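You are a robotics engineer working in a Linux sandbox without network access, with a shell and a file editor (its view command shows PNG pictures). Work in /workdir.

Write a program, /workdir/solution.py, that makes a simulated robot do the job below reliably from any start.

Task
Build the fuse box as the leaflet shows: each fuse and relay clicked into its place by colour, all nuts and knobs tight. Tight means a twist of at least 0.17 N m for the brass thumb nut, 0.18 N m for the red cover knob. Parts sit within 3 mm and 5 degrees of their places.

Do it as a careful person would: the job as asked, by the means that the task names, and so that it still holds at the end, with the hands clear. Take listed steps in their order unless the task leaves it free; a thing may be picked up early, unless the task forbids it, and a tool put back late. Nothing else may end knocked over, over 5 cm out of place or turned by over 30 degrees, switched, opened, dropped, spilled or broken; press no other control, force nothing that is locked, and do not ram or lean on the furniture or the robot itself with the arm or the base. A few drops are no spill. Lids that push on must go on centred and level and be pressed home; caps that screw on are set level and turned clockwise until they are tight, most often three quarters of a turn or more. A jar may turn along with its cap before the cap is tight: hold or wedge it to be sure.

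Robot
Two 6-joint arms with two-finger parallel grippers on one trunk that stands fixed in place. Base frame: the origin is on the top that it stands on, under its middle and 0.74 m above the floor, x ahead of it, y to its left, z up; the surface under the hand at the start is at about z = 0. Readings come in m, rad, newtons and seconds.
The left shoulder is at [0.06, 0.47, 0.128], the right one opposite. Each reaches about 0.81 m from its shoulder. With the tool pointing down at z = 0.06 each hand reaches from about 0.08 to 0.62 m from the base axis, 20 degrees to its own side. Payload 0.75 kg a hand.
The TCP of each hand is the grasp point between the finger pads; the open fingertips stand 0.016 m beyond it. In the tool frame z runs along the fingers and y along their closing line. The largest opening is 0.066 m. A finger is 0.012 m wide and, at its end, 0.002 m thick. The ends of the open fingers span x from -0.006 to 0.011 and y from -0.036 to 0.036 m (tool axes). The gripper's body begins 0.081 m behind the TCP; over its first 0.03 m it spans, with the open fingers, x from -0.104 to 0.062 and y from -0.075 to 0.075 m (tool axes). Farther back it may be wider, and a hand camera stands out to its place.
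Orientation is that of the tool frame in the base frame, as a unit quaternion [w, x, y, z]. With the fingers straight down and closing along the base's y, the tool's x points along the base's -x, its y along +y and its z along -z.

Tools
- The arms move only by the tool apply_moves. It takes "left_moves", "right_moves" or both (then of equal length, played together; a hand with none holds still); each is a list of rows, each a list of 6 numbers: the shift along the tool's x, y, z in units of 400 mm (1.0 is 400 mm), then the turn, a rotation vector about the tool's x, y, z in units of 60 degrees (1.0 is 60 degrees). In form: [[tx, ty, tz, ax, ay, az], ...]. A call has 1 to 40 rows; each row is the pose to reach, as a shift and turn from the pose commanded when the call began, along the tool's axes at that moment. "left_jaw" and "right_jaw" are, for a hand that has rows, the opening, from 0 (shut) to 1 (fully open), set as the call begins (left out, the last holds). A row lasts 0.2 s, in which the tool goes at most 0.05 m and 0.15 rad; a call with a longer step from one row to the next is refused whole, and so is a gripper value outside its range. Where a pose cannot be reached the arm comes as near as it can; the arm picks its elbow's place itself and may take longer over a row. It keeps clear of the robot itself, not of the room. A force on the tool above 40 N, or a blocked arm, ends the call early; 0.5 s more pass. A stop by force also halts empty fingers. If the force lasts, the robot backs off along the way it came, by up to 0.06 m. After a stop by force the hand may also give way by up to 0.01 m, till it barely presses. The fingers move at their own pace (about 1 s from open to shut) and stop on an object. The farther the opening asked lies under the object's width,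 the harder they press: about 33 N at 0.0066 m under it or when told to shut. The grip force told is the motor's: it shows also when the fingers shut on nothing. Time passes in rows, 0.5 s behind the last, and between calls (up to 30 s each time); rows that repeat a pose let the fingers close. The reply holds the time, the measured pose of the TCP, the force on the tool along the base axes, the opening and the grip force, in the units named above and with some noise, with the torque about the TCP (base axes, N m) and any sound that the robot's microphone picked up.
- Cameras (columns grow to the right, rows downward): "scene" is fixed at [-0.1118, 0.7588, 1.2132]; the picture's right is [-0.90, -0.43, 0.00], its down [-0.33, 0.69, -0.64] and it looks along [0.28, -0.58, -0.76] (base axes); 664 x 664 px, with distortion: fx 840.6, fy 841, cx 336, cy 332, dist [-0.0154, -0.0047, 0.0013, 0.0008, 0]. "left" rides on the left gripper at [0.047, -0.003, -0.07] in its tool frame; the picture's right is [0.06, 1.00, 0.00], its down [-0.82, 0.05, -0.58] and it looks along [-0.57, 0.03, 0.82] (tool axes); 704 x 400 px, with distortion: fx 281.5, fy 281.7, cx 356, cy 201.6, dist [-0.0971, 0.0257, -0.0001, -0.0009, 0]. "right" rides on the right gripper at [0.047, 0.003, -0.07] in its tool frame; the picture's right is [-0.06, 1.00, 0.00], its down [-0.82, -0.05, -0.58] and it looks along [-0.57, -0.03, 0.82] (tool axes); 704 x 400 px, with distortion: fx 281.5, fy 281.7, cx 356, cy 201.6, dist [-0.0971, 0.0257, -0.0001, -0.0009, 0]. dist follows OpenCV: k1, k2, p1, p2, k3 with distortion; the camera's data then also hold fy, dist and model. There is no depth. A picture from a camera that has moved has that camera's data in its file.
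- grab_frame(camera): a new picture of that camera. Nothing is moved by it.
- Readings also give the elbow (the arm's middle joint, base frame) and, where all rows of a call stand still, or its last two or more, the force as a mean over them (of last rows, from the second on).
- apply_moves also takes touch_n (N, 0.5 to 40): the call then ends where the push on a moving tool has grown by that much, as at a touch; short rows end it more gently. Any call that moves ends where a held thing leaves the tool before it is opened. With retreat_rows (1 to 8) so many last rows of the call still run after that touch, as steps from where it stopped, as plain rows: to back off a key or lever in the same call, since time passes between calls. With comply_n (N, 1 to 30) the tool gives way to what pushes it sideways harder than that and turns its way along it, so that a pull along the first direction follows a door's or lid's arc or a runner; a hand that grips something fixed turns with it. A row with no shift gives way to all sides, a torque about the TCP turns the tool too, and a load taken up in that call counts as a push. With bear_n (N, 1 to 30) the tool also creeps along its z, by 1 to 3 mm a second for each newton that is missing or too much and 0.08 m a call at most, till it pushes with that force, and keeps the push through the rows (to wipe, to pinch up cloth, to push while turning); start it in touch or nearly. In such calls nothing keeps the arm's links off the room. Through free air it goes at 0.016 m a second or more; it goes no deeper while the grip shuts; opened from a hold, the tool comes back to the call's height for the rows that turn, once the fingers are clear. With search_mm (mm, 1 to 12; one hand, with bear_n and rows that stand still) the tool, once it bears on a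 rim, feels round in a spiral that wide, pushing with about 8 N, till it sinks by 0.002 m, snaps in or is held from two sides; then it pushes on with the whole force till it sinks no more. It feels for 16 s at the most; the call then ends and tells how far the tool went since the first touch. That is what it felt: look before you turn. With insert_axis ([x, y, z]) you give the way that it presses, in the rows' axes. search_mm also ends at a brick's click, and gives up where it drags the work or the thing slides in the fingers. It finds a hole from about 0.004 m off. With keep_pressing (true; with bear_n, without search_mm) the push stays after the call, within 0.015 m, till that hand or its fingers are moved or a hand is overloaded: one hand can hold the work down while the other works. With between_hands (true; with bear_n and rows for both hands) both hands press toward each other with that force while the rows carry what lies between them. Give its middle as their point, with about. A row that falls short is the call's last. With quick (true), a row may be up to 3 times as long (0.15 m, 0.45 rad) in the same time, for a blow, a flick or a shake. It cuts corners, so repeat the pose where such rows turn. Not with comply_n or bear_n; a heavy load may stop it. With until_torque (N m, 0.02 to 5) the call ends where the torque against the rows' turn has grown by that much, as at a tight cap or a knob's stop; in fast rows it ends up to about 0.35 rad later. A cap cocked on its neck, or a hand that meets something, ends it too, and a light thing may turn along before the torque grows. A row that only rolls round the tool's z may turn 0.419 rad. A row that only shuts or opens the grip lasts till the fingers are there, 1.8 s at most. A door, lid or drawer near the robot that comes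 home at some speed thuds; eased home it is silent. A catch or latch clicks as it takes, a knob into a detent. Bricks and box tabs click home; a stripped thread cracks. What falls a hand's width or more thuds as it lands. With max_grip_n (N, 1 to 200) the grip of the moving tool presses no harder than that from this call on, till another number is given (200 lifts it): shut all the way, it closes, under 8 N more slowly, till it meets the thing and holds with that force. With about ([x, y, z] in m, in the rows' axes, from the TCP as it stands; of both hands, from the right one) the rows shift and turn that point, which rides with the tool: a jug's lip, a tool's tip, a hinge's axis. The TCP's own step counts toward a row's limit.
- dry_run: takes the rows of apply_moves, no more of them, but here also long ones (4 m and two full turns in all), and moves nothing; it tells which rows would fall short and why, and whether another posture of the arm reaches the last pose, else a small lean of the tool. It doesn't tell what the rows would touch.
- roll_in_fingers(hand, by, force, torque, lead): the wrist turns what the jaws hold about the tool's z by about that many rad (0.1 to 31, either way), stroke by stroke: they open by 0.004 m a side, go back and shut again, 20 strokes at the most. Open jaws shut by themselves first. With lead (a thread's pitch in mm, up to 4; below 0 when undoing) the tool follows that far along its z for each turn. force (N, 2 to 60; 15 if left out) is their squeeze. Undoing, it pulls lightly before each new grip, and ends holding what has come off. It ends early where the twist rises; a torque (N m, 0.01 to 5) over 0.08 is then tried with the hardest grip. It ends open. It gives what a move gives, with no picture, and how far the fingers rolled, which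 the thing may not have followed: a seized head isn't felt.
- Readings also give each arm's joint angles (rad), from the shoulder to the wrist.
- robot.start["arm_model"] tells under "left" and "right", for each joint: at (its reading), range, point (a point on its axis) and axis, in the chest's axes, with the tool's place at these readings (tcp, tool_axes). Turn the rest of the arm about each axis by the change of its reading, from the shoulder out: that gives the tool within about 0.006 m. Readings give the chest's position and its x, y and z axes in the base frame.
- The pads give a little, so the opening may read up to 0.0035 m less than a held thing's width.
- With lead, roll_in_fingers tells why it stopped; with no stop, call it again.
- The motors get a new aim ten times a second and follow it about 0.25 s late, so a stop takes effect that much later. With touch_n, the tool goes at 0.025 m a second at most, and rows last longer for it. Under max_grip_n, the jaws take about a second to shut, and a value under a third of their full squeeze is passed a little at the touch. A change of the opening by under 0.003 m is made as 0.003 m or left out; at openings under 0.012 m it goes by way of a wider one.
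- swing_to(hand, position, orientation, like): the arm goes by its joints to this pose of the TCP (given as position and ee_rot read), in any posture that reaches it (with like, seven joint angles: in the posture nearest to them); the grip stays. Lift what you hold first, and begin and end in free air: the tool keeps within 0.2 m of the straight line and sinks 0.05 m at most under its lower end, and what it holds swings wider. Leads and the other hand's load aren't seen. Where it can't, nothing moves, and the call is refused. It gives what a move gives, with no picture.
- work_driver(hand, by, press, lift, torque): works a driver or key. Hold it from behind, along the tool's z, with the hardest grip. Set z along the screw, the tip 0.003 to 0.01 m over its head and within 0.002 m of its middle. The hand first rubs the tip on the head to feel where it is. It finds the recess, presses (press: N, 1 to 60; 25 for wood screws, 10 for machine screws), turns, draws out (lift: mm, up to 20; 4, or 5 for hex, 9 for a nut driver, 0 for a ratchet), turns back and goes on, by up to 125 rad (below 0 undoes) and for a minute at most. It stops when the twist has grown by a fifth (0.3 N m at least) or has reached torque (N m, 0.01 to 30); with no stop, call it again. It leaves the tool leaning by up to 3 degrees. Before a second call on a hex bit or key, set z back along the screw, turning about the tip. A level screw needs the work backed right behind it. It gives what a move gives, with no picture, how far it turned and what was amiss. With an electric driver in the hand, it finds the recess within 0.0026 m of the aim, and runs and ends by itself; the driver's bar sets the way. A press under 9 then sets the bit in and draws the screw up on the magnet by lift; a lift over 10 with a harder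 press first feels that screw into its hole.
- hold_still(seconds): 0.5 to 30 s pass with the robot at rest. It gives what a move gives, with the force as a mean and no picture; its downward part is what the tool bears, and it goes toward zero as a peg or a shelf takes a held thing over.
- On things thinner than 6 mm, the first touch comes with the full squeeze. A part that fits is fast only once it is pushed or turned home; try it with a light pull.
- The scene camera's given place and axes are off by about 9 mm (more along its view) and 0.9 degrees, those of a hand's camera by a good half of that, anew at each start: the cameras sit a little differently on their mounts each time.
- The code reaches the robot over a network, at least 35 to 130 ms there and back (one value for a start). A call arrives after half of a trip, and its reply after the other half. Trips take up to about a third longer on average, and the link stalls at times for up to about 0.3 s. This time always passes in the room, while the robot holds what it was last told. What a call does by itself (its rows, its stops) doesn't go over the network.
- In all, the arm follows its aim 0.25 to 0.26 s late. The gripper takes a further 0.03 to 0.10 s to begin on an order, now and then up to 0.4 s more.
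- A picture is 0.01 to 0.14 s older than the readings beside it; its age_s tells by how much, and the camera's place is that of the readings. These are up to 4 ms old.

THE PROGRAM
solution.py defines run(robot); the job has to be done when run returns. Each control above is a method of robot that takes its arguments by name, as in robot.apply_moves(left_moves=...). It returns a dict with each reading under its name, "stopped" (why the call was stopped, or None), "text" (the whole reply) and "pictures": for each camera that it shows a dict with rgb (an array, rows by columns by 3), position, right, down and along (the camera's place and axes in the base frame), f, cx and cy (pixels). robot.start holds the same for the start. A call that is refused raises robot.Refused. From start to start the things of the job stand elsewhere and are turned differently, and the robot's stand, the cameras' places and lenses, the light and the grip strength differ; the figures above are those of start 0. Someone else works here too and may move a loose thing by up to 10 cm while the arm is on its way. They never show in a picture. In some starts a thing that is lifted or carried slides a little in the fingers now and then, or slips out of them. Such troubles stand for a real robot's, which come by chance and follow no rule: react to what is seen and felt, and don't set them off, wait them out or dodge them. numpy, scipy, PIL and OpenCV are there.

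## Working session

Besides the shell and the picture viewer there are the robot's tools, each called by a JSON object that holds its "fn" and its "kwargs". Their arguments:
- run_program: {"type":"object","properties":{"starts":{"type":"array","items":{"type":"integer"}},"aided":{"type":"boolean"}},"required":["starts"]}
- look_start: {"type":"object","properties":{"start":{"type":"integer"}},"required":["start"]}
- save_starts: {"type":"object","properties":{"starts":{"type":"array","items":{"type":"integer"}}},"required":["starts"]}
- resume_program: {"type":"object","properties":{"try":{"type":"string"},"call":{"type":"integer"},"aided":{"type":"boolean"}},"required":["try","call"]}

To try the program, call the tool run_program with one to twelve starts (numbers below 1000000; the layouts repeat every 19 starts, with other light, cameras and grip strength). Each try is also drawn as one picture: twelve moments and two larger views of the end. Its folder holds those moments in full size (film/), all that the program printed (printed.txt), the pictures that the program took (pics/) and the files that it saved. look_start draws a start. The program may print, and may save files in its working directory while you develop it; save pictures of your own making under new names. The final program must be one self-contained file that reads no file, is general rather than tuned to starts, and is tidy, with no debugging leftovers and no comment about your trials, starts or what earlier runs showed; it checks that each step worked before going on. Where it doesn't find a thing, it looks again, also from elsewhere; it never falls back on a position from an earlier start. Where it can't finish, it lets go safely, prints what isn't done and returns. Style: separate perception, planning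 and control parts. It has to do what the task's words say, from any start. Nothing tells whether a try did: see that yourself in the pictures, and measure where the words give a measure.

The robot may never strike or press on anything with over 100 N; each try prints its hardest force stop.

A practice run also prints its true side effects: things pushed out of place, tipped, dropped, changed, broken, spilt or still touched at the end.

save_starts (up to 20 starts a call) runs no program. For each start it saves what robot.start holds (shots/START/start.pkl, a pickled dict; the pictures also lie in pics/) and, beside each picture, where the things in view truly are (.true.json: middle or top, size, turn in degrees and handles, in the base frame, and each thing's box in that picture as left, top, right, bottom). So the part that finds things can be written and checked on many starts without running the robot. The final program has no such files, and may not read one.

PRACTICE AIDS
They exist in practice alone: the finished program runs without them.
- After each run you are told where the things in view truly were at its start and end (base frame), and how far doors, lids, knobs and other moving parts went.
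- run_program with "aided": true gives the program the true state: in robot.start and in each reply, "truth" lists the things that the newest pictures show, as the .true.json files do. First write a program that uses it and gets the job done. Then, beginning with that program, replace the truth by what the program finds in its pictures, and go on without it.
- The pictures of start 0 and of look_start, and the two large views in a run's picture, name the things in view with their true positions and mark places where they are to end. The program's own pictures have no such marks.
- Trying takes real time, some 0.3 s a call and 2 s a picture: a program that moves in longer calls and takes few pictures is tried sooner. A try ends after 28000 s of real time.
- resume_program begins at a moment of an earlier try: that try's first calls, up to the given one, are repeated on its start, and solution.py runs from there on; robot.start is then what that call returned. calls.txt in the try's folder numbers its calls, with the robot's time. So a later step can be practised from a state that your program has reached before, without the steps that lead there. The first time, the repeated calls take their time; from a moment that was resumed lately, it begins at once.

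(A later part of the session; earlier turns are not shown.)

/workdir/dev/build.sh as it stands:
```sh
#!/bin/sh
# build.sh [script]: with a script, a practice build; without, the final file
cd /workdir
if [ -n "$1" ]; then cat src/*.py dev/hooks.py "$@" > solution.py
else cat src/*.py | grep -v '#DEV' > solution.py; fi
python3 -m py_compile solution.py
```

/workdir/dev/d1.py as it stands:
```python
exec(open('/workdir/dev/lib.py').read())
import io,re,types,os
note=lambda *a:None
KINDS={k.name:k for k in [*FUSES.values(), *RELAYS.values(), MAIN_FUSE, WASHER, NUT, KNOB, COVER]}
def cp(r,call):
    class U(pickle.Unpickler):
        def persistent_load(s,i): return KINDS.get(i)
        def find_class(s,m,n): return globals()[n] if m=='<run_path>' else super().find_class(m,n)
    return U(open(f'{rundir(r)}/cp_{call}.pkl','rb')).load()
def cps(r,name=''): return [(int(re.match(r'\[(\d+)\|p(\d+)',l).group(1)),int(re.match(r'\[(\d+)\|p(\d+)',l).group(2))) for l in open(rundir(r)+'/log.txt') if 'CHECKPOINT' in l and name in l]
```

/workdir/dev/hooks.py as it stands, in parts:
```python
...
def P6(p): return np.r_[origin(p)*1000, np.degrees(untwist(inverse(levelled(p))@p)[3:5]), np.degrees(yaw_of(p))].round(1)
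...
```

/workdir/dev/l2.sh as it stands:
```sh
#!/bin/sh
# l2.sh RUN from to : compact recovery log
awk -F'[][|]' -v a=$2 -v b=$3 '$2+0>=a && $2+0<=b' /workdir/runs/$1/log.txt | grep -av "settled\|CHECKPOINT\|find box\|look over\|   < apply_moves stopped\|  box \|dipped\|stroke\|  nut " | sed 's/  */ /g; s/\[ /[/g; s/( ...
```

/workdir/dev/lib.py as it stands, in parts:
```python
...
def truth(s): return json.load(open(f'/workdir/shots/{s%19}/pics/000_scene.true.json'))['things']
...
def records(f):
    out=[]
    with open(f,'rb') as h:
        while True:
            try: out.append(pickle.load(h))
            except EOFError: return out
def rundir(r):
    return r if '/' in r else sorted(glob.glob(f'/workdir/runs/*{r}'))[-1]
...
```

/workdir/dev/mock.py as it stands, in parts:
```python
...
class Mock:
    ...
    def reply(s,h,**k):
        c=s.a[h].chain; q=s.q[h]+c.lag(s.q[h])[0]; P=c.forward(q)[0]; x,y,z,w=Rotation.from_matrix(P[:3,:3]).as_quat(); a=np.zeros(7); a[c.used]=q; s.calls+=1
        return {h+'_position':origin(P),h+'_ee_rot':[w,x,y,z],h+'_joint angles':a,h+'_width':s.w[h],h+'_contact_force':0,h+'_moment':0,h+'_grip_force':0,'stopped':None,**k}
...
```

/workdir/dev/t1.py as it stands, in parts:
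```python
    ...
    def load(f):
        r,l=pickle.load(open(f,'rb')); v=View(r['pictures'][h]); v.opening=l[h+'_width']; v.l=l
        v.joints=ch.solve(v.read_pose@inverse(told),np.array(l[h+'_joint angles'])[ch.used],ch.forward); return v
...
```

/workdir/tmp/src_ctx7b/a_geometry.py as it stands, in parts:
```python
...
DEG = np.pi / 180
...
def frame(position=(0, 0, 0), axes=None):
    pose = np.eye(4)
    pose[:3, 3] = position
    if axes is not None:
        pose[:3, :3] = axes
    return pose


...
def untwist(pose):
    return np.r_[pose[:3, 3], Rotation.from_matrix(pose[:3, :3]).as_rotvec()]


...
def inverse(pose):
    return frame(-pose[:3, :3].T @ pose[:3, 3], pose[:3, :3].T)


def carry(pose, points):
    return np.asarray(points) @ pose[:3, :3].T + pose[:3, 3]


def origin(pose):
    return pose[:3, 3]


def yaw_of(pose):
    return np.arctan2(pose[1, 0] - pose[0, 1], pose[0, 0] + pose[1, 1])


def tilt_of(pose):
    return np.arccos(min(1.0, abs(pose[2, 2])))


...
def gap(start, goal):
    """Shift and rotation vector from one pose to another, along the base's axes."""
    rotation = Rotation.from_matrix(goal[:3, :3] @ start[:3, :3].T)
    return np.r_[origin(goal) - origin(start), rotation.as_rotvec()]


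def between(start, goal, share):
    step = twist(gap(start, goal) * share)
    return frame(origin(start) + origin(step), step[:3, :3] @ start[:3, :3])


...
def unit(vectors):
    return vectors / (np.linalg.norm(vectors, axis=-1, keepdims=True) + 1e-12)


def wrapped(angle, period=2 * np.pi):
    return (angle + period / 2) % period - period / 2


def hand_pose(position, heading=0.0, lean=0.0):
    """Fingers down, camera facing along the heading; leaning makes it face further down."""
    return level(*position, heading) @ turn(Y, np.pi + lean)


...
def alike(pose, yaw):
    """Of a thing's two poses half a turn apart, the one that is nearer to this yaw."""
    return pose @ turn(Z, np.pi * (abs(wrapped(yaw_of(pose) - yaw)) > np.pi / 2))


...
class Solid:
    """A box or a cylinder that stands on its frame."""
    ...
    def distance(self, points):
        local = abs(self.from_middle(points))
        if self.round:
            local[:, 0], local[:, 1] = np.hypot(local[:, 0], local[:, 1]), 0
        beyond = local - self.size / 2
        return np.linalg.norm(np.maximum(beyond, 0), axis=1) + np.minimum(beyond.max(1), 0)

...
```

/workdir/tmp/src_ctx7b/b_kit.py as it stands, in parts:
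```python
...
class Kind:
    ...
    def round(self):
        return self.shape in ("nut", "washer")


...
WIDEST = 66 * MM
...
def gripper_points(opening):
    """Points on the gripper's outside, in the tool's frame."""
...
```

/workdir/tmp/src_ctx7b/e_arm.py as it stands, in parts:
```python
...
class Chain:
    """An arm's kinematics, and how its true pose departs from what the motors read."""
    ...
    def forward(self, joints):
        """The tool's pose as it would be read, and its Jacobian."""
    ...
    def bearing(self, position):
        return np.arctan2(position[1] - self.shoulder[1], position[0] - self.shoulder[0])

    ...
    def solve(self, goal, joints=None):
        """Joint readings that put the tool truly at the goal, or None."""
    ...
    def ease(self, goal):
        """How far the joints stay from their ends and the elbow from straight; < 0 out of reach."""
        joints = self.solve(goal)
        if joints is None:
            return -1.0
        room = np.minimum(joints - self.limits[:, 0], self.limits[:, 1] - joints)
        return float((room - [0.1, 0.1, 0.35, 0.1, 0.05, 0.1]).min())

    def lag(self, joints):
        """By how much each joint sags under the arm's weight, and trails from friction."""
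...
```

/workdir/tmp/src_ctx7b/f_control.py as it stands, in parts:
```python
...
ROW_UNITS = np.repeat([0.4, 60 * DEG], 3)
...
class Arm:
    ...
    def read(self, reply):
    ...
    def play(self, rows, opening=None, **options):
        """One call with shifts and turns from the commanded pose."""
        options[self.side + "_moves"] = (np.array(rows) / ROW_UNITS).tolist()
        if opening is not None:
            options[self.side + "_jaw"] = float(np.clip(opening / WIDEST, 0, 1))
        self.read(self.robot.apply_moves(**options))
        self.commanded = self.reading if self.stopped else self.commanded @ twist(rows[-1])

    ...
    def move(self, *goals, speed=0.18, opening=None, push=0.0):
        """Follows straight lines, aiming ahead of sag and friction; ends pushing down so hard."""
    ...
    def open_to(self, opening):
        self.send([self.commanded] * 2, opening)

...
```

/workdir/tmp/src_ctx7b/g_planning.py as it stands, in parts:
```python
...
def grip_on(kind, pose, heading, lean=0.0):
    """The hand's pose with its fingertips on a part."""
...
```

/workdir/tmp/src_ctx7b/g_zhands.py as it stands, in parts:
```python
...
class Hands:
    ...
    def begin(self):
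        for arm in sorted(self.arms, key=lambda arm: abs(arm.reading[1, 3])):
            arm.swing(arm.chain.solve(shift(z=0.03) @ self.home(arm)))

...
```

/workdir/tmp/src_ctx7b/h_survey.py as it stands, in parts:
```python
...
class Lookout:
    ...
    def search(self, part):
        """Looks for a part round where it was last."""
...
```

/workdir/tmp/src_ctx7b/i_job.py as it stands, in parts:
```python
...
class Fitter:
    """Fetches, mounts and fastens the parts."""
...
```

```bash
cd /workdir/dev; cat > dry.py <<'E'
exec(open('/workdir/dev/d1.py').read())
from collections import Counter
D=[];C=Counter()
for s in (78,79):
  out,cd=pickle.load(open(f'../runs/019_start{s}/dry.pkl','rb')); ch=Chain.__new__(Chain); ch.__dict__=cd
  for b,h,l,z,way,r in out:
    t=r['text']; m=re.search(r'short: row ([\d, ]+) \(row \d+: ([^;]*);',t)
    C[m.group(2) if m else t[:50]]+=1
    rows=[int(x) for x in m.group(1).split(',')] if m else []
    D.append((ch,b,h,l,z,way,rows,m.group(2) if m else '',t))
if __name__=='__main__':
  print(C)
  for ch,b,h,l,z,way,rows,why,t in D[:90]:
    if rows:
      p=way[rows[0]-1]; j=ch.solve(p)
      print(round(wrapped(h-b)/DEG),round(l/DEG),round(z*1000),'r',round(np.hypot(*(origin(p)-ch.shoulder)[:2])*1000),rows[0],len(rows),j,why[-14:])
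E
python3 dry.py
```

```text
Counter({"the arm would meet the robot's body": 409, 'every row is in reach': 83, 'joint 6 at its end (1 is at the shoulder)': 22, "the arm can't take that pose from this posture": 3, 'joint 5 at its end (1 is at the shoulder)': 3})
-19 49 59 r 127 31 10 [-0.    0.08  2.37  0.12  1.54  0.1 ] e robot's body
-90 -3 45 r 172 25 16 [-0.34 -0.41  2.64 -0.08  0.92  1.68] e robot's body
79 21 60 r 165 26 15 [-0.16 -0.34  2.57 -0.34  1.14 -0.82] e robot's body
-112 -49 148 r 75 38 3 [ 1.44 -0.43  2.51 -0.29  1.87  2.8 ] e robot's body
102 -16 133 r 90 36 5 [-0.32 -0.82  2.57  0.22  1.59 -2.3 ] e robot's body
70 42 146 r 83 37 4 [ 0.53 -0.5   2.51 -0.3   1.81 -0.41] e robot's body
-58 -12 66 r 158 27 14 [-0.71 -0.6   2.69 -0.23  1.01  1.39] e robot's body
153 -2 118 r 292 6 35 [ 0.96 -0.17  2.08 -0.01  1.23 -2.26]  the shoulder)
-43 -46 172 r 120 32 9 [ 0.7  -0.89  2.64 -0.67  1.85  2.13] e robot's body
-104 3 102 r 105 34 7 [ 0.63 -0.86  2.66  0.05  1.34  1.71] e robot's body
-11 -28 79 r 128 31 10 [ 0.99 -1.2   2.89 -0.32  1.07  0.74] e robot's body
-51 27 78 r 150 28 13 [ 0.45 -0.27  2.48  0.25  1.35  0.46] e robot's body
-27 -36 138 r 120 32 9 [ 0.57 -1.12  2.73 -0.62  1.65  1.74] e robot's body
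120 20 133 r 98 35 6 [ 0.24 -0.96  2.63 -0.34  1.56 -1.31] e robot's body
90 3 28 r 172 25 16 [ 0.56 -0.36  2.67 -0.07  0.83 -1.46] e robot's body
-118 -8 84 r 150 28 13 [ 0.86 -0.54  2.58 -0.12  1.19  2.26] e robot's body
55 -12 48 r 172 25 16 [-0.   -0.5   2.7   0.26  0.88 -1.35] e robot's body
18 30 79 r 135 30 11 [ 0.68 -0.21  2.44 -0.09  1.44 -0.14] e robot's body
55 0 42 r 158 27 14 [ 1.08 -0.47  2.69  0.    0.92 -0.97] e robot's body
4 -30 117 r 97 35 6 [ 0.86 -1.51  2.8  -0.45  1.55  0.96] m this posture
43 -28 190 r 82 37 4 [-2.03 -1.06  2.5   0.44  1.93 -1.98] e robot's body
-63 -42 123 r 120 32 9 [ 2.19 -0.67  2.68 -0.57  1.61  2.32] e robot's body
-78 24 55 r 157 27 14 [-1.35 -0.31  2.59  0.37  1.15  0.73] e robot's body
-91 15 154 r 68 39 2 [ 0.14 -0.98  2.54  0.21  1.73  0.95] e robot's body
-72 -25 82 r 158 27 14 [-0.1  -0.54  2.65 -0.46  1.18  2.01] e robot's body
-74 26 75 r 158 27 14 [-0.71 -0.34  2.53  0.35  1.27  0.69] e robot's body
150 38 168 r 310 7 34 [ 0.95 -0.42  2.34 -0.65  0.85 -1.97]  the shoulder)
-27 -33 173 r 97 35 6 [ 1.01 -1.14  2.6  -0.54  1.91  1.9 ] e robot's body
27 -39 166 r 112 33 8 [-1.69 -1.11  2.66  0.63  1.87 -1.93] e robot's body
40 43 87 r 150 28 13 [-0.22 -0.06  2.35 -0.25  1.56 -0.28] e robot's body
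-138 27 200 r 68 39 2 [-0.7  -1.06  2.46  0.39  2.05  0.95] e robot's body
136 12 139 r 82 37 4 [ 0.01 -1.1   2.61 -0.2   1.56 -1.86] e robot's body
-142 -22 180 r 310 7 34 [-0.79  0.06  1.71 -0.19  1.71  2.61]  the shoulder)
111 -16 77 r 157 27 14 [-0.93 -0.43  2.55  0.24  1.2  -2.33] e robot's body
88 -17 62 r 157 27 14 [ 0.14 -0.47  2.64  0.31  1.09 -2.06] e robot's body
119 31 66 r 173 25 16 [-0.19 -0.48  2.71 -0.62  1.07 -1.1 ] e robot's body
7 1 86 r 113 33 8 [-0.42 -0.77  2.68 -0.    1.26 -0.12] e robot's body
102 -19 133 r 90 36 5 [ 0.53 -0.8   2.56  0.24  1.6  -2.35] e robot's body
138 -47 141 r 60 40 1 [-0.81 -0.41  2.5   0.16  1.85 -2.95] e robot's body
-148 -39 85 r 310 7 34 [-0.68  0.35  1.73 -0.25  1.68  2.79]  the shoulder)
128 -17 76 r 142 29 12 [-0.14 -0.43  2.56  0.18  1.25 -2.57] e robot's body
-122 -48 182 r 60 40 1 [ 0.41 -0.51  2.43 -0.23  2.02  2.85] e robot's body
-60 10 129 r 90 36 5 [-1.03 -0.85  2.57  0.12  1.54  0.77] e robot's body
138 12 32 r 180 24 17 [-0.   -0.44  2.73 -0.25  0.74 -2.05] e robot's body
-52 -34 150 r 98 35 6 [ 2.25 -0.93  2.63 -0.49  1.77  2.14] e robot's body
-153 24 58 r 165 26 15 [-0.7  -0.75  2.83  0.43  0.82  2.03] e robot's body
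77 -21 166 r 67 39 2 [-1.83 -0.97  2.52  0.28  1.82 -2.24] e robot's body
22 10 104 r 82 37 4 [ 0.35 -0.79  2.64 -0.05  1.47 -0.26] e robot's body
-111 -48 31 r 158 27 14 [ 0.01  0.12  2.47 -0.46  1.32  2.82] e robot's body
67 -23 123 r 90 36 5 [ 0.15 -0.93  2.66  0.35  1.59 -2.05] e robot's body
-128 -50 179 r 60 40 1 [-0.07 -0.47  2.43 -0.21  2.02  2.89] e robot's body
-147 15 87 r 120 32 9 [ 0.72 -0.95  2.76  0.22  1.18  2.17] e robot's body
-131 33 81 r 142 29 12 [ 0.03 -0.73  2.8   0.61  1.23  1.17] e robot's body
153 44 195 r 310 7 34 [ 0.99 -0.5   2.34 -0.71  0.85 -1.99]  the shoulder)
127 -3 74 r 150 28 13 [-0.02 -0.55  2.62  0.05  1.12 -2.3 ] e robot's body
70 31 179 r 60 40 1 [ 1.92 -0.75  2.45 -0.23  1.94 -0.46] e robot's body
-7 -43 127 r 135 30 11 [ 1.51 -1.37  2.85 -0.75  1.73  1.61] e robot's body
65 -27 119 r 98 35 6 [-0.91 -0.87  2.68  0.41  1.58 -2.14] e robot's body
103 -37 152 r 68 39 2 [-0.71 -0.66  2.53  0.28  1.85 -2.69] e robot's body
-109 -50 33 r 157 27 14 [ 0.95  0.12  2.47 -0.48  1.34  2.82] e robot's body
-71 -23 31 r 180 24 17 [ 0.9  -0.31  2.69 -0.52  0.88  2.05] e robot's body
-3 -43 154 r 135 30 11 [ 1.42 -1.4   2.76 -0.76  1.78  1.48] m this posture
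6 19 108 r 75 38 3 [ 0.54 -0.69  2.6  -0.02  1.55 -0.05] e robot's body
-45 -37 165 r 105 34 7 [ 1.7  -0.96  2.61 -0.56  1.82  2.08] e robot's body
83 -20 104 r 105 34 7 [-0.08 -0.77  2.66  0.31  1.44 -2.14] e robot's body
-7 10 67 r 120 32 9 [-0.02 -0.54  2.64  0.02  1.22  0.09] e robot's body
-75 6 154 r 60 40 1 [ 0.1  -1.05  2.54  0.09  1.71  1.01] e robot's body
-122 47 146 r 112 33 8 [-0.95 -0.7   2.66  0.58  1.77  0.77] e robot's body
-139 -46 67 r 142 29 12 [-0.03  0.01  2.38 -0.25  1.51  2.9 ] e robot's body
-78 -28 195 r 60 40 1 [ 0.2  -0.91  2.44 -0.3   1.99  2.44] e robot's body
56 29 29 r 157 27 14 [ 0.49 -0.1   2.53 -0.31  1.14 -0.43] e robot's body
17 9 47 r 135 30 11 [-0.76 -0.45  2.66 -0.04  1.08 -0.23] e robot's body
150 41 113 r 310 7 34 [ 1.17 -0.34  2.49 -0.9   0.67 -1.67]  the shoulder)
37 50 35 r 128 31 10 [ 1.41  0.15  2.42 -0.23  1.42 -0.16] e robot's body
126 7 35 r 172 25 16 [ 0.32 -0.43  2.7  -0.15  0.82 -1.98] e robot's body
130 36 122 r 128 31 10 [ 1.57 -0.83  2.71 -0.59  1.52 -1.11] e robot's body
```

```bash
cd /workdir/dev; cat > dry2.py <<'E'
__name__='x'
exec(open('/workdir/dev/dry.py').read())
from scipy.optimize import least_squares
B=[];OK=[]
for ch,b,h,l,z,way,rows,why,t in D:
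    if 'body' in why and rows[0]>8:
        sb=float(re.search(r'short by ([\d.]+) m',t).group(1))
        B.append((ch,way[rows[0]-1],wrapped(h-b),l,z,b,sb))
    if not rows: OK.append((ch,way[-1]))
G=gripper_points(WIDEST)
def cl(ch,p,R,H):
    return Solid(frame(ch.shoulder*[1,1,0]),np.array([2*R,2*R,H]),True).distance(carry(p,G))
def res(v): return np.array([cl(ch,p,v[0],v[1]).min()-v[2] for ch,p,*_ in B])*1000
r=least_squares(res,[.06,.15,.02],x_scale=.01,loss='soft_l1',f_scale=5); print(r.x,np.percentile(r.fun,[1,5,25,50,75,95,99]))
print('ok',np.percentile([cl(ch,p,*r.x[:2]).min()-r.x[2] for ch,p in OK],[1,10,50])*1000)
for i in np.argsort(-r.fun)[:14]:
    ch,p,h,l,z,b,sb=B[i]; print(round(r.fun[i]),round(h/DEG),round(l/DEG),round(z*1000),round(np.hypot(*(origin(p)-ch.shoulder)[:2])*1000),round(b/DEG),sb,G[cl(ch,p,*r.x[:2]).argmin()]*1000)
print()
for i in range(len(B)):
    ch,p,h,l,z,b,sb=B[i]
    if abs(abs(h)-1.57)<.35 and abs(l)<.2 and z<.09: print(round(r.fun[i]),round(h/DEG),round(l/DEG),round(z*1000),round(np.hypot(*(origin(p)-ch.shoulder)[:2])*1000),round(b/DEG),sb,G[cl(ch,p,*r.x[:2]).argmin()]*1000)
E
python3 dry2.py; cd ..; for r in runs/016_start*; do grep -a "grasp.*fuse tips" $r/log.txt | grep -v main | sed 's/.*tips//' | awk '{gsub(/[][]/,""); m=($1^2+$2^2+$3^2)^.5; if(m>M)M=m} END{printf "%.1f ", M}'; done
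```

```text
[-1687.07 -1261.96  2699.16] [-19.6  -13.79  -7.39   0.8    6.41  12.37  16.19]
ok [-14.81 -11.93   0.32]
22 43 -28 190 82 -39 0.003 [ 18.5  56.5 -34. ]
20 -138 27 200 68 50 0.008 [-15.8  -50.48 -20.  ]
18 -101 45 197 82 46 0.005 [-12.2  -45.32  -8.  ]
17 -154 29 169 90 10 0.008 [-35.   -32.14 -81.  ]
16 85 -46 193 82 11 0.006 [12.38 41.02  2.  ]
16 -28 -28 176 90 -41 0.004 [ 64. -15. -60.]
15 109 -48 99 150 -33 0.005 [10. 35. 16.]
15 46 -24 184 75 -1 0.005 [14.08 45.32 -8.  ]
15 -132 30 199 68 46 0.011 [-20.  -56.5 -34. ]
15 40 43 87 150 -32 0.004 [10. 35. 16.]
15 75 -47 194 82 54 0.01 [ 16.12  50.48 -20.  ]
14 -53 44 100 142 -18 0.008 [ -5. -35.  16.]
14 -147 48 180 120 45 0.004 [-35. -75. -81.]
14 -136 30 183 82 -17 0.007 [-26.  -65.1 -54. ]

4 -90 -3 45 172 -24 0.004 [ 10. -35.  16.]
-3 90 3 28 172 28 0.005 [-5. 35. 16.]
2 -88 10 59 158 67 0.006 [ -5. -35.  16.]
12 90 -6 82 158 -16 0.004 [10. 35. 16.]
3 79 7 42 172 39 0.005 [10. 35. 16.]
-4 -90 11 28 172 -43 0.005 [ -5. -35.  16.]
-3 -96 -2 39 165 61 0.008 [ -5. -35.  16.]
-2 -70 -1 54 158 8 0.008 [ 10. -35.  16.]
4 -78 5 65 158 -16 0.01 [ 10. -35.  16.]
1 109 4 37 173 -11 0.004 [-5. 35. 16.]
4 -108 -11 84 142 4 0.008 [ -5. -35.  16.]
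-4 79 -1 49 158 4 0.009 [10. 35. 16.]
2.1 0.0 0.0 0.0 1.9 1.9 0.0 0.0 1.7 0.0 0.0 1.7 
```

```bash
cd /workdir/dev; cat > dry3.py <<'E'
s=open('/workdir/dev/dry2.py').read(); exec(s[:s.index('def cl')])
def elbow(ch,p):
    j=ch.solve(p)
    if j is None: return None
    pose=np.eye(4)
    for axis,pivot,angle in list(zip(ch.axes,ch.pivots,j-ch.rest))[:2]:
        R=cv2.Rodrigues(axis*angle)[0]; pose=pose@frame(pivot-R@pivot,R)
    return carry(pose,ch.pivots[2])
P=[(carry(p,G)-ch.shoulder*[1,1,0]) for ch,p,*_ in B]
def res(v): return np.array([min(np.linalg.norm(q-[v[4],0,v[0]],axis=1).min()-v[1], np.linalg.norm(q-[0,0,v[2]],axis=1).min()-v[3]) for q in P])*1000
r=least_squares(res,[.01,.135,.12,.06,0],x_scale=.01,loss='soft_l1',f_scale=5); print(r.x*1000,np.percentile(r.fun,[1,5,25,50,75,95,99]))
for i in np.argsort(-r.fun)[:12]:
    ch,p,h,l,z,b,sb=B[i]; print(round(r.fun[i]),round(h/DEG),round(l/DEG),round(z*1000),round(np.hypot(*(origin(p)-ch.shoulder)[:2])*1000),round(b/DEG),sb)
for R,k in((.137,.5),(.14,.45),(.145,.5),(.15,.5),(.14,.4)):
  f=lambda q:(np.hypot(q[:,0],q[:,1])-np.maximum(R-k*q[:,2],.04)).min()*1000
  print(R,k,np.percentile([f(q) for q in P],[1,5,25,50,75,95,99]))
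E
python3 dry3.py
```

```text
[ -0.51 122.23 187.39  23.86   9.48] [-21.69 -15.48  -6.08   0.27   5.73  11.51  14.08]
27 8 -47 151 135 4 0.009
17 -24 -47 164 135 -29 0.006
15 -22 -43 163 128 -1 0.007
14 40 -40 121 135 39 0.009
14 70 42 146 83 -14 0.008
13 43 -28 190 82 -39 0.003
13 -112 -49 148 75 36 0.009
13 109 -48 99 150 -33 0.005
13 85 -46 193 82 11 0.006
12 136 6 42 173 -33 0.004
12 48 -10 49 172 31 0.004
12 82 40 139 97 9 0.007
0.137 0.5 [-44.59 -38.62 -28.05 -17.45   4.26  12.82  18.16]
0.14 0.45 [-55.37 -48.54 -36.23 -24.43  -2.32   6.24  10.36]
0.145 0.5 [-52.59 -45.54 -34.87 -22.78  -3.74   4.82  10.16]
0.15 0.5 [-57.59 -50.54 -39.34 -26.69  -8.74  -0.18   5.16]
0.14 0.4 [-63.21 -56.52 -43.25 -31.01  -6.64   1.58   6.9 ]
```

```bash
cd /workdir/dev; cat > /tmp/q.py <<'E'
exec(open('/workdir/dev/d1.py').read())
for d in sorted(glob.glob('/workdir/runs/01[5678]_start*')):
  r=d.split('/')[-1]
  try: c=cps(r)[0][0]; F=cp(r,c)
  except Exception as e: continue
  a=F.hands.right; out=[]
  for p in F.bench.parts:
    if 'fuse' in p.kind.name and p.kind.shape=='block':
      g=grip_on(p.kind,p.pose,yaw_of(alike(p.pose,1.57))); j=a.chain.solve(g); rd=a.chain.forward(j-a.chain.lag(j)[0])[0]
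      out.append([np.linalg.norm(carry(rd,gripper_points(o))-a.chain.shoulder*[1,1,0]-[.0095,0,0],axis=1).min()*1000-122 for o in (.066,.039)]+[np.hypot(*(origin(rd)-a.chain.shoulder)[:2])*1000,rd[2,3]*1000,tilt_of(rd)/DEG])
  out=np.array(out); print(r,out[out[:,0].argmin()].round(0))
E
python3 /tmp/q.py
```

```text
015_start40 [  2.  14. 167.  45.   2.]
015_start41 [  4.  16. 170.  46.   2.]
015_start46 [  3.  15. 169.  45.   1.]
015_start47 [  5.  18. 171.  46.   3.]
015_start48 [  0.  13. 168.  45.   2.]
015_start49 [  2.  15. 169.  46.   4.]
015_start50 [  2.  14. 170.  45.   4.]
015_start51 [  3.  16. 170.  46.   1.]
015_start52 [  2.  14. 167.  46.   1.]
015_start53 [  2.  15. 168.  46.   2.]
015_start54 [  2.  14. 170.  46.   4.]
015_start55 [  5.  17. 171.  45.   1.]
016_start57 [  0.  13. 167.  45.   3.]
016_start59 [  1.  14. 167.  45.   2.]
016_start60 [  4.  16. 170.  46.   2.]
016_start61 [  5.  18. 171.  45.   3.]
016_start62 [  3.  15. 168.  46.   1.]
016_start63 [  2.  14. 168.  45.   1.]
016_start64 [  4.  16. 170.  45.   1.]
016_start66 [  5.  18. 171.  46.   3.]
016_start70 [  4.  17. 171.  46.   1.]
016_start72 [  2.  15. 168.  46.   2.]
016_start74 [  5.  17. 171.  45.   1.]
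016_start75 [  2.  14. 168.  45.   2.]
017_start76 [  0.  13. 167.  45.   3.]
017_start77 [  3.  15. 168.  45.   1.]
017_start80 [  6.  18. 172.  45.   3.]
017_start83 [  4.  16. 170.  44.   1.]
017_start86 [  1.  13. 169.  45.   2.]
017_start89 [  4.  16. 170.  46.   1.]
018_start78 [  2.  14. 167.  45.   2.]
018_start79 [  4.  16. 170.  46.   2.]
018_start81 [  3.  15. 168.  46.   1.]
018_start82 [  2.  14. 168.  44.   1.]
018_start84 [  3.  15. 168.  45.   1.]
018_start85 [  5.  18. 171.  45.   3.]
018_start87 [  2.  15. 169.  46.   3.]
018_start88 [  2.  14. 170.  46.   4.]
```

```bash
cd /workdir
dev/l2.sh 018_start87 685 720 140; echo ...; dev/l2.sh 018_start87 897 1010 140; echo ...; dev/l2.sh 018_start85 215 262 140; echo; grep -n "def fit_held" -A22 src/*.py | cut -d- -f3-
```

```text
[685|p197|1938s] < apply_moves None {'heard': 'snap'}
[685|p197|1938s] press 29 [0.2, 2.4, 21] [-0.26 -0.58 -0.52]
[689|p197|1943s] DONE part 13 (orange fuse)
[689|p197|1943s] STEP part 18 (cover) right -24 180
[691|p198|1947s] locate cover [157 148 -6.4 -0.2 -0.4 -83] [1.12 -1. -6.41] 135 0.98
[691|p198|1947s] room 70
[696|p198|1955s] grasp cover tips [-0.79 -1.38 -2.55] w 0.0 21
[697|p198|1956s] SETBACK part 18 (cover) the fingers missed the cover
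[707|p201|1979s] cover? [102 215 -0.1 0.1 -0.1 97] 279 0.94
[707|p201|1979s] STEP part 18 (cover) left -24 0.0
[709|p202|1986s] locate cover [102 214 -0.3 0.1 0.1 97] [0.08 -0.77 -0.22] 146 0.98
[709|p202|1986s] room 89
[714|p202|1995s] grasp cover tips [0.2 0.31 -0.87] w 0.0136 27
[718|p202|2003s] SABOTAGE [131 90 70 0.5 0.4 -90]
[718|p202|2003s] SETBACK part 18 (cover) let fall on purpose
...
[897|p230|2372s] SABOTAGE [167 84 62 0.1 -0.1 -2.2]
[897|p230|2372s] SETBACK part 20 (red knob) let fall on purpose
[910|p234|2405s] discovered red knob [176 88 7.86] [0.03 0.02 1. ] 150 0.95 135
[916|p237|2426s] discovered red knob [175 88 7.4 ] [0. 0. 1.] 160 0.98 154
[918|p238|2440s] locate red knob [175 88 0.5 0. -0. -160 ] [0.01 0.36 0.11] 48 0.92
[918|p238|2440s] room 38
[924|p238|2449s] grasp red knob tips [0.09 0.53 -4.77] w 0.0249 28
[927|p238|2458s] laid red knob [150 70 0.5 0.2 0.2 0. ] lean 1 [0.1, -2.7, 0.7]
[930|p238|2462s] STEP part 20 (red knob) right 0.0 180
[933|p239|2472s] locate red knob [151 69 -1.1 -0. 0. 0. ] [1.12 -0.44 -1.06] 44 0.92
[933|p239|2472s] room 17
[945|p239|2491s] grasp red knob tips [2.22 4.24 7.4 ] w 0.0 22
[946|p239|2492s] SETBACK part 20 (red knob) the fingers missed the red knob
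[957|p243|2520s] discovered red knob [142 72 7.33] [-0. -0. 1.] 148 0.91 124
[957|p243|2520s] discovered red knob [141 -75 41] [-0.99 -0.04 0.16] 85 0.44 4
[963|p246|2540s] discovered red knob [141 72 7.29] [0. 0. 1.] 160 0.98 154
[963|p246|2540s] STEP part 20 (red knob) right 0.0 180
[966|p247|2562s] locate red knob [142 72 -0.7 -0. -0. -120] [0.89 -0.37 -0.98] 46 0.94
[966|p247|2562s] room 21
[970|p247|2568s] grasp red knob tips [0.55 0.31 5.01] w 0.0241 28
[971|p247|2570s] SETBACK part 20 (red knob) stopped in row 2 (right hand): the held thing left the tool; the commanded pose is now the measu
[983|p251|2598s] discovered red knob [138 81 7.16] [0. -0.05 1. ] 151 0.94 127
[989|p254|2618s] discovered red knob [138 81 7.25] [-0.01 -0. 1. ] 162 0.99 160
[991|p255|2633s] locate red knob [138 81 0.5 -0. -0. -0. ] [0.08 0.16 0.23] 46 0.9
[991|p255|2633s] room 33
[997|p255|2642s] grasp red knob tips [-1.58 1.93 -3.42] w 0.0244 27
[1000|p255|2651s] laid red knob [150 68 0.1 0. 0.5 0.2] lean 1 [-0.8, 0.7, 0.8]
[1003|p255|2655s] STEP part 20 (red knob) right 0.0 180
[1006|p256|2666s] locate red knob [151 68 -0.8 -0. 0. 0.2] [1.04 -0.18 -0.81] 46 0.94
[1006|p256|2666s] room 16
[1010|p256|2673s] grasp red knob tips [0.57 0.94 2.5 ] w 0.0244 27
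...
[215|p62|630s] DONE part 12 (green fuse)
[215|p62|630s] STEP part 13 (orange fuse) right 0.0 180
[217|p63|633s] locate orange fuse [225 -307 16 -0. -0. -90] [5.41 -5.64 -0.04] 51 0.88
[217|p63|633s] room 10
[221|p63|640s] grasp orange fuse tips [-0.68 -0.59 0.19] w 0.0278 33
[225|p63|649s] SABOTAGE [194 -128 75 0.1 -0.2 96]
[225|p63|649s] SETBACK part 13 (orange fuse) let fall on purpose
[236|p67|672s] discovered orange fuse [194 -112 34] [-1. -0. 0.01] 192 0.95 172
[236|p67|672s] discovered orange fuse [193 -113 40] [0. 0. -1.] 75 0.36 9
[236|p67|672s] discovered orange fuse [202 -146 34] [-1. 0. -0.] 71 0.35 9
[242|p70|696s] discovered orange fuse [194 -111 34] [-1. -0. -0.02] 194 0.94 172
[246|p72|716s] locate orange fuse [196 -122 33 0.4 85 96] [0.15 -0.08 -1.47] 103 0.87
[246|p72|716s] RIGHTING [-1. 0. 0.07] right -84 -30 0.039
[246|p72|716s] room 0.2
[250|p72|724s] grasp orange fuse tips [-0.48 0.3 1.1 ] w 0.0278 33
[253|p72|732s] laid orange fuse [209 -482 44 0.3 -10 -91] lean 45 [-0.7, -0.9, 2.9]
[262|p75|749s] discovered orange fuse [223 -419 27] [-0. 0. -1.] 112 0.84 77
[262|p75|749s] discovered orange fuse [207 -449 27] [0. -0. -1.] 67 0.38 10
[262|p75|749s] discovered orange fuse [215 -429 24] [0.28 0.03 -0.96] 66 0.36 7

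src/d_models.py:158:def fit_held(view, kind, hold):
    """A part between the fingers: about where it was, or else slid and tipped."""
    spread = np.r_[mm(0.8, 0.4, 0.8), np.array([0.5, 1.5, 0.5]) * DEG]
    if not kind.span:
        view = copy(view)
        view.clear = np.ones_like(view.clear)

    def best_of(*ranges):
        guesses = [view.hand @ frame(FINGERTIP + mm(x, 0, -rise)) @ turn(Y, tip * DEG)
                   @ frame(-FINGERTIP) @ hold for x, rise, tip in product(*ranges)]
        return best_fit([view], model_of(kind), guesses, spread)

    flat = kind is WASHER
    near = best_of((0, -2, 2), [0] if flat else (-1.3, 1.3), [0])
    near = refine([view], model_of(kind), near.pose, view.hand @ hold, spread * [2.5, 1, 0.5 if flat else 2, 1, 1, 1])
    if near.share > 0.68:
        return near
    slid = best_of(range(-6, 7, 3), range(-6, 13, 3), range(-18, 19, 6))
    note('   slid?', P6(inverse(view.hand @ hold) @ slid.pose), round(slid.matched), round(slid.share, 2), round(near.share, 2))  #DEV
    return slid if slid.share > near.share + 0.17 else near


def pin_edges(eye):
```

```bash
cd /workdir; grep -a "SETBACK" runs/016_start62/log.txt | cut -c1-120; grep -an "def \|^class " src/c_vision.py src/d_models.py | cut -d: -f3-; grep -n "def best_fit" -A16 src/c_vision.py | cut -d- -f2-
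```

```text
[157|p41|356s] SETBACK part 3 (washer) the washer is not where it was
[825|p114|1605s] SETBACK part 19 (red knob) the fingers missed it
[860|p117|1666s] SETBACK part 19 (red knob) the fingers missed it
class View:
    def __init__(self, picture):
    def pixels(self, points):
    def project(self, pose, points):
    def ray(self, pixel):
    def shows(self, pixels):
    def hide(self, pose, outline, margin=7):
    def hide_glare(self):
    def colours(self, pose, points):
    def plan(self, image, middle, span, cell):
def sample(image, pixels, border=cv2.BORDER_REPLICATE):
def brightness(rgb):
def chroma(rgb):
def ramp(value, low, high):
def tinted(hue, width, weak=0.12, strong=0.3):
    def likeness(rgb):
def greyness(rgb):
def redness(rgb):
def across(values, pixels):
def any_step(profiles):
def bright_inside(profiles):
def dark_inside(profiles):
def colour_inside(likeness):
    def strength(profiles):
def line_of(measure, half_width, contrast):
    def strength(profiles):
class Edge:
    def moved(self, pose):
    def only(self, keep):
    def unhidden(self, solids, eye):
def joined(edges):
def polygon(corners, spacing, strength, noise=1.0):
def rectangle(x, y, z, width, depth):
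def circle(middle, radius, strength, noise=1.0, count=28):
def flanks(eye, place, radius, low, high, strength, noise):
def hull_from(eye, vertices):
def bevelled_box(size, foot=0.0, bevel=1.1 * MM):
class Profiles:
    def __init__(self, views, model, pose, reach):
    def peaks(self):
    def best_guess(self, spread):
class Fit:
    def score(self):
def spread_of(flat, height, tilt, yaw):
def fit_model(views, model, guess, spread):
def refine(views, model, pose, guess, spread):
def best_fit(views, model, guesses, spread):
def propose(view, image, patches, middle, span, yaws, scales=(1.0,), cell=1.5 * MM, count=4):
def finger_edges(opening):
def hide_fingers(view):
def find_mount(views, told):
    def fits_from(mount):
def slab_edges(size, eye, spacing, noise):
def socket_marks(grown=0.0):
def box_model(eye):
def propose_box(view, middle, span, yaws, scales):
def outline_strength(kind):
def block_edges(kind, eye):
def fallen_block_edges(kind, eye):
def strap_edges(kind, eye):
def nut_edges(kind, eye):
def washer_edges(kind, eye):
def cover_edges(kind, eye):
def model_of(kind, upright=True):
def fit_held(view, kind, hold):
    def best_of(*ranges):
def pin_edges(eye):
def assembly_model(mounted, held):
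    def model(eye):
def rack_model(eye):
def tray_model(eye):
def propose_plate(view, size, middle, span, yaws, scales):
def propose_cover(view, middle, span, yaws, scales):
def sort_by_colour(views, poses, kinds):
    def mismatch(kind):
def likeness_of(view, kind):
def rays_to_patches(view, likeness):
def crossings(views, rays):
def stances_of(kind):
def rays_to_rings(view, likeness, middle):
def propose_parts(views, kind, middle, floor_at, is_possible):
def fits_any_way_up(views, kind, guesses):
def fit_at_rest(views, kind, pose, floor):
def is_coppery(views, pose):
def washers_at_pegs(tray):
328:def best_fit(views, model, guesses, spread):
    return max((fit_model(views, model, guess, spread) for guess in guesses),
               key=lambda fit: fit.score, default=Fit(np.eye(4)))


def propose(view, image, patches, middle, span, yaws, scales=(1.0,), cell=1.5 * MM, count=4):
    """Level poses near middle where a pattern of (corners, weight) patches suits the image."""
    plan, shown, points = view.plan(image, middle, span, cell)
    size = int(max(np.linalg.norm(corners[:, :2], axis=1).max() for corners, _ in patches)
               * max(scales) / cell) + 12
    around = cv2.GaussianBlur(plan * shown, (0, 0), 5) / (
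        cv2.GaussianBlur(shown.astype(np.float32), (0, 0), 5) + 1e-3)
    plan = np.pad((plan - around) * shown, size)
    eye, proposals = origin(view.pose), []
    for yaw, scale in product(yaws, scales):
        pattern = np.zeros((2 * size + 1,) * 2, np.float32)
        for corners, weight in patches:
```

```bash
cd /workdir/dev; cat > /tmp/q.py <<'E'
exec(open('/workdir/dev/d1.py').read())
F=cp('018_start85',225)
for p in F.bench.parts[:12]: print(p.kind.name,P6(p.pose),p.seat is not None)
print(P6(F.bench.fixtures['rack']))
T=records(rundir('018_start85')+'/truth.pkl')
for c,p,t in T:
  if p in (12,75):
    print(p,[(x['name'][:8],(np.array(x.get('middle',[0]))*1000).round().tolist()) for x in (t['things'] if isinstance(t,dict) else t) if 'blade' in x['name']])
E
python3 /tmp/q.py; grep -a "sight right\|locate.*\(fuse\|relay\)" ../runs/018_start85/log.txt | cut -c1-130 | head -20; ./l2.sh 018_start85 262 300; cd ..
cat > exp/dry.py <<'E'
def run(robot):
    F = Fitter(robot); F.hands.begin(); rng = np.random.default_rng(5); out = []
    while len(out) < 900:
        arm = F.hands.arms[len(out) % 2]; side = np.sign(arm.chain.shoulder[1])
        b = rng.uniform(-.9, 1.2) * side; l = rng.uniform(-35, 35) * DEG * (rng.random() < .4); z = rng.choice([.02, .05, .09, .13, .2])
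        d = np.array([np.cos(b), np.sin(b), 0]); h = arm.chain.bearing(.2 * d) + rng.uniform(-2.7, 2.7)
        far = hand_pose(.25 * d + z * Z, h, l)
        line = [hand_pose(r * d + z * Z, h, l) for r in np.linspace(.24, .08, 33)]
        if arm.chain.ease(far) < 0: continue
        way = [arm.chain.between(arm.commanded, far, s) for s in np.linspace(0, 1, 8)[1:]] + line
        rows = (np.array([untwist(inverse(arm.commanded) @ p) for p in way]) / ROW_UNITS).tolist()
        try: r = robot.dry_run(**{arm.side + '_moves': rows})
        except robot.Refused as e: r = {'text': 'REF ' + str(e)}
        out.append((b, h, l, z, way, {k: v for k, v in r.items() if k not in ('truth', 'pictures')}))
    pickle.dump((out, [a.chain.__dict__ for a in F.hands.arms]), open('dry.pkl', 'wb'))
    arm = F.hands.right; sh = arm.chain.shoulder * [1, 1, 0]; d = unit(np.array([.3, -1, 0]))
    at = lambda r, z: hand_pose(sh + r * d + z * Z, .3, 0)
    arm.move(at(.25, .12), at(.25, .07))
    for o in (.066, .03):
        arm.open_to(o)
        print(o, robot.dry_run(right_moves=(np.array([untwist(inverse(arm.commanded) @ at(r, .07)) for r in np.arange(.2, .1, -.005)]) / ROW_UNITS).tolist())['text'][:60])
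    arm.move(at(.1, .07)); print({k: v for k, v in arm.reply.items() if 'short' in k or k == 'stopped'}, arm.reply['text'][-500:])
    print(P6(arm.reading), P6(arm.commanded))
    arm.play(np.zeros((2, 6))); print(P6(arm.reading), [k for k in arm.reply if 'short' in k])
    arm.move(at(.25, .12)); print(gap(at(.25, .12), arm.pose) * 1000, [k for k in arm.reply if 'short' in k])
E
dev/build.sh exp/dry.py
```

```text
yellow fuse [ 218.62 -245.77   16.      0.      0.    -88.92] False
red fuse [ 219.15 -273.77   16.      0.      0.    -88.92] False
orange fuse [ 225.09 -307.4    15.96   -0.04   -0.04  -90.06] False
yellow fuse [ 220.2  -329.76   16.      0.      0.    -88.92] False
green fuse [180.68 -37.2   23.43   0.12  -0.26  98.87] True
red fuse [ 221.26 -385.75   16.      0.      0.    -88.92] False
orange fuse [ 221.79 -413.74   16.      0.      0.    -88.92] False
green fuse [ 222.32 -441.74   16.      0.      0.    -88.92] False
blue relay [ 288.81 -255.45   16.      0.      0.    -88.92] False
white relay [ 241.18 -100.72   24.89    0.36    0.32   98.98] True
grey relay [ 291.01 -371.42   16.      0.      0.    -88.92] False
blue relay [ 292.1  -429.41   16.      0.      0.    -88.92] False
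[ 259.54 -349.98    0.      0.      0.    -90.86]
12 [('red blad', [0]), ('yellow b', [0]), ('green bl', [0]), ('orange b', [0]), ('yellow b', [0]), ('red blad', [0]), ('orange b', [0]), ('green bl', [0])]
75 [('red blad', [0]), ('yellow b', [0]), ('green bl', [0]), ('orange b', [0]), ('yellow b', [0]), ('red blad', [0]), ('orange b', [0]), ('green bl', [0])]
[10|p4|14s] sight right box [221.  -84.9  -5.8   2.8  -2.  -78.1] 230 0.88 chi 0.25
[12|p5|22s] sight right box [202.1 -76.6   0.1   0.5  -0.3 -77.3] 242 0.99 chi 0.26
[14|p6|26s] sight right box [198.9 -76.7   0.    0.1  -0.2 -79.1] 258 0.97 chi 0.34
[16|p7|30s] sight right box [199.5 -74.5  -0.2  -0.    0.  -79.1] 235 0.98 chi 0.35
[18|p8|34s] sight right box [199.6 -74.3  -0.2   0.   -0.  -78.9] 251 0.98 chi 0.35
[20|p9|40s] sight right rack [ 255.8 -342.8    1.     0.2   -0.2  -88.8] 358 0.94 chi 0.4
[22|p10|48s] sight right rack [ 255.7 -342.9    0.1    0.     0.1  -88.8] 271 0.91 chi 0.41
[24|p11|52s] sight right rack [ 255.5 -343.2    0.1   -0.1    0.   -88.9] 250 0.87 chi 0.43
[26|p12|58s] sight right rack [ 255.6 -343.2    0.1    0.1   -0.1  -88.9] 257 0.85 chi 0.43
[59|p27|188s] locate white relay [ 295.1 -321.6   16.     0.     0.   -90.1] [ 5.19 -8.2   0.01] 30 0.48
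[89|p36|295s] locate white relay [ 265.3 -233.9   30.2   89.8    0.8  119.1] [ 0.38 -0.62  0.35] 115 0.88
[113|p43|387s] locate white relay [ 401.2 -387.6   12.2   -0.     0.    60.2] [-0.46 -0.28  0.05] 38 0.6
[139|p45|433s] locate green fuse [ 224.2 -363.4   15.9   -0.    -0.   -90.5] [ 3.5  -5.63 -0.11] 53 0.91
[173|p54|513s] locate green fuse [265.3 -56.   34.   -0.  -88.7 -11.1] [-0.19 -0.07 -0.45] 110 0.92
[199|p61|599s] locate green fuse [ 223.  -447.5   16.6    0.     0.    89.2] [-0.25  0.07 -0.06] 55 0.95
[217|p63|633s] locate orange fuse [ 225.1 -307.4   16.    -0.    -0.   -90.1] [ 5.41 -5.64 -0.04] 51 0.88
[246|p72|716s] locate orange fuse [ 196.  -122.8   33.1    0.4   85.7   96.2] [ 0.15 -0.08 -1.47] 103 0.87
[270|p79|794s] locate orange fuse [ 223.6 -419.7   16.5    0.     0.1   89.2] [ 0.24 -0.15 -0.04] 53 0.91
[262|p75|749s] discovered orange fuse [223 -419 27] [-0. 0. -1.] 112 0.84 77
[262|p75|749s] discovered orange fuse [207 -449 27] [0. -0. -1.] 67 0.38 10
[262|p75|749s] discovered orange fuse [215 -429 24] [0.28 0.03 -0.96] 66 0.36 7
[268|p78|774s] discovered orange fuse [223 -419 27] [-0. 0. 1.] 132 0.84 70
[268|p78|774s] STEP part 13 (orange fuse) right 0.0 180
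[270|p79|794s] locate orange fuse [223 -419 16 0. 0.1 89] [0.24 -0.15 -0.04] 53 0.91
[270|p79|794s] room 3.0
[274|p79|801s] grasp orange fuse tips [0.22 0.51 -0.21] w 0.0279 33
[277|p80|808s] hold [0.3 -0. -0.6 -0.2 0.2 0.1] 54 0.93
[282|p80|817s] in [0.1 0.2 6. 0.3 -0. 0.1] [0.6, 0.2, 8.3]
[283|p80|820s] press 23 [0.5, 3.2, 21] [-0.21 0.01 1.99]
[284|p80|822s] < apply_moves None {'heard': 'snap'}
[284|p80|822s] press 29 [0.2, -2.9, 26] [-0.34 0.13 -0.76]
[288|p80|828s] DONE part 13 (orange fuse)
[288|p80|828s] STEP part 18 (cover) left -8.0 0.0
[291|p81|838s] locate cover [212 224 0.2 0.2 -0.1 -84] [0.22 -0.46 0.2 ] 142 0.97
[291|p81|838s] room 120
[296|p81|847s] grasp cover tips [1.05 0.59 -0.31] w 0.0134 32
[300|p81|855s] SABOTAGE [213 217 70 -0.3 0.4 -84]
[300|p81|855s] SETBACK part 18 (cover) let fall on purpose
```

{"fn": "run_program", "kwargs": {"starts": [87], "aided": true}}

```text
start 87: the program ran to its end; ended at 69 s after 910 calls; force stops 0; side effects: none; picture: runs/020_start87/film.png
truly, at the start (base frame, m): fuse box body middle [0.213, -0.139, 0.039], turned -102.0 degrees; main fuse middle [0.375, 0.079, 0.014], turned -88.0 degrees; flat washer middle [0.354, 0.127, 0.012], turned -98.0 degrees; flat washer middle [0.402, 0.115, 0.016], turned -90.0 degrees; clear cover middle [0.152, 0.156, 0.026], turned -82.0 degrees; red blade fuse middle [0.225, -0.492, 0.022], turned -90.0 degrees; yellow blade fuse middle [0.225, -0.352, 0.022], turned -90.0 degrees; green blade fuse middle [0.225, -0.548, 0.022], turned -90.0 degrees; orange blade fuse middle [0.225, -0.408, 0.022], turned -90.0 degrees; yellow blade fuse middle [0.225, -0.436, 0.022], turned -90.0 degrees; red blade fuse middle [0.225, -0.38, 0.022],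 turned -90.0 degrees; orange blade fuse middle [0.225, -0.52, 0.022], turned -90.0 degrees; green blade fuse middle [0.225, -0.464, 0.022], turned -90.0 degrees; grey power relay middle [0.295, -0.479, 0.024], turned -90.0 degrees; blue power relay middle [0.295, -0.363, 0.024], turned -90.0 degrees; blue power relay middle [0.295, -0.537, 0.024], turned -90.0 degrees
truly, at the end (base frame, m): fuse box body middle [0.213, -0.139, 0.039], turned -102.0 degrees; main fuse middle [0.375, 0.079, 0.014], turned -88.0 degrees; flat washer middle [0.354, 0.127, 0.012], turned -98.0 degrees; flat washer middle [0.402, 0.115, 0.016], turned -90.0 degrees; clear cover middle [0.152, 0.156, 0.026], turned -82.0 degrees; red blade fuse middle [0.225, -0.492, 0.022], turned -90.0 degrees; yellow blade fuse middle [0.225, -0.352, 0.022], turned -90.0 degrees; green blade fuse middle [0.225, -0.548, 0.022], turned -90.0 degrees; orange blade fuse middle [0.225, -0.408, 0.022], turned -90.0 degrees; yellow blade fuse middle [0.225, -0.436, 0.022], turned -90.0 degrees; red blade fuse middle [0.225, -0.38, 0.022], turned -90.0 degrees; orange blade fuse middle [0.225, -0.52, 0.022], turned -90.0 degrees; green blade fuse middle [0.225, -0.464, 0.022], turned -90.0 degrees; grey power relay middle [0.295, -0.479, 0.024], turned -90.0 degrees; blue power relay middle [0.295, -0.363, 0.024], turned -90.0 degrees; blue power relay middle [0.295, -0.537, 0.024], turned -90.0 degrees
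0.066 right hand would fall short: row 11, 12, 13, 14, 15, 16, 17,
0.03 right hand would fall short: row 15, 16, 17, 18, 19, 20 (row
{'stopped': None} , -4.5, -0.2]
right_moment: [-0.11, -0.11, -0.01]
right_width: 0.0299
right_grip_force: 0.1
right_joint angles: [-1.278, -0.654, 0.0, 2.677, -0.003, 1.114, -1.576]
right_elbow: [0.021, -0.34, 0.402]
right hand out of reach, approached as far as the arm can: row 4 (row 4: the arm would meet the robot's body; short by 0.004 m and 0.0 rad)
right joints allow a turn about the tool's z of: [0.0, -1.396]
chest position: [0.0, 0.0, 0.1279]
chest axes: [[1.0, 0.0, 0.0], [0.0, 1.0, 0.0], [0.0, 0.0, 1.0]]
[  98.7 -599.9   71.7 -160.   -81.7  143.1] [  89.5 -568.2   72.4 -179.5   -1.5 -163.8]
[  98.6 -599.5   71.6 -160.   -81.7  143.1] []
[  9.71 -31.41   0.25  -0.13   1.86   0.41] []
```

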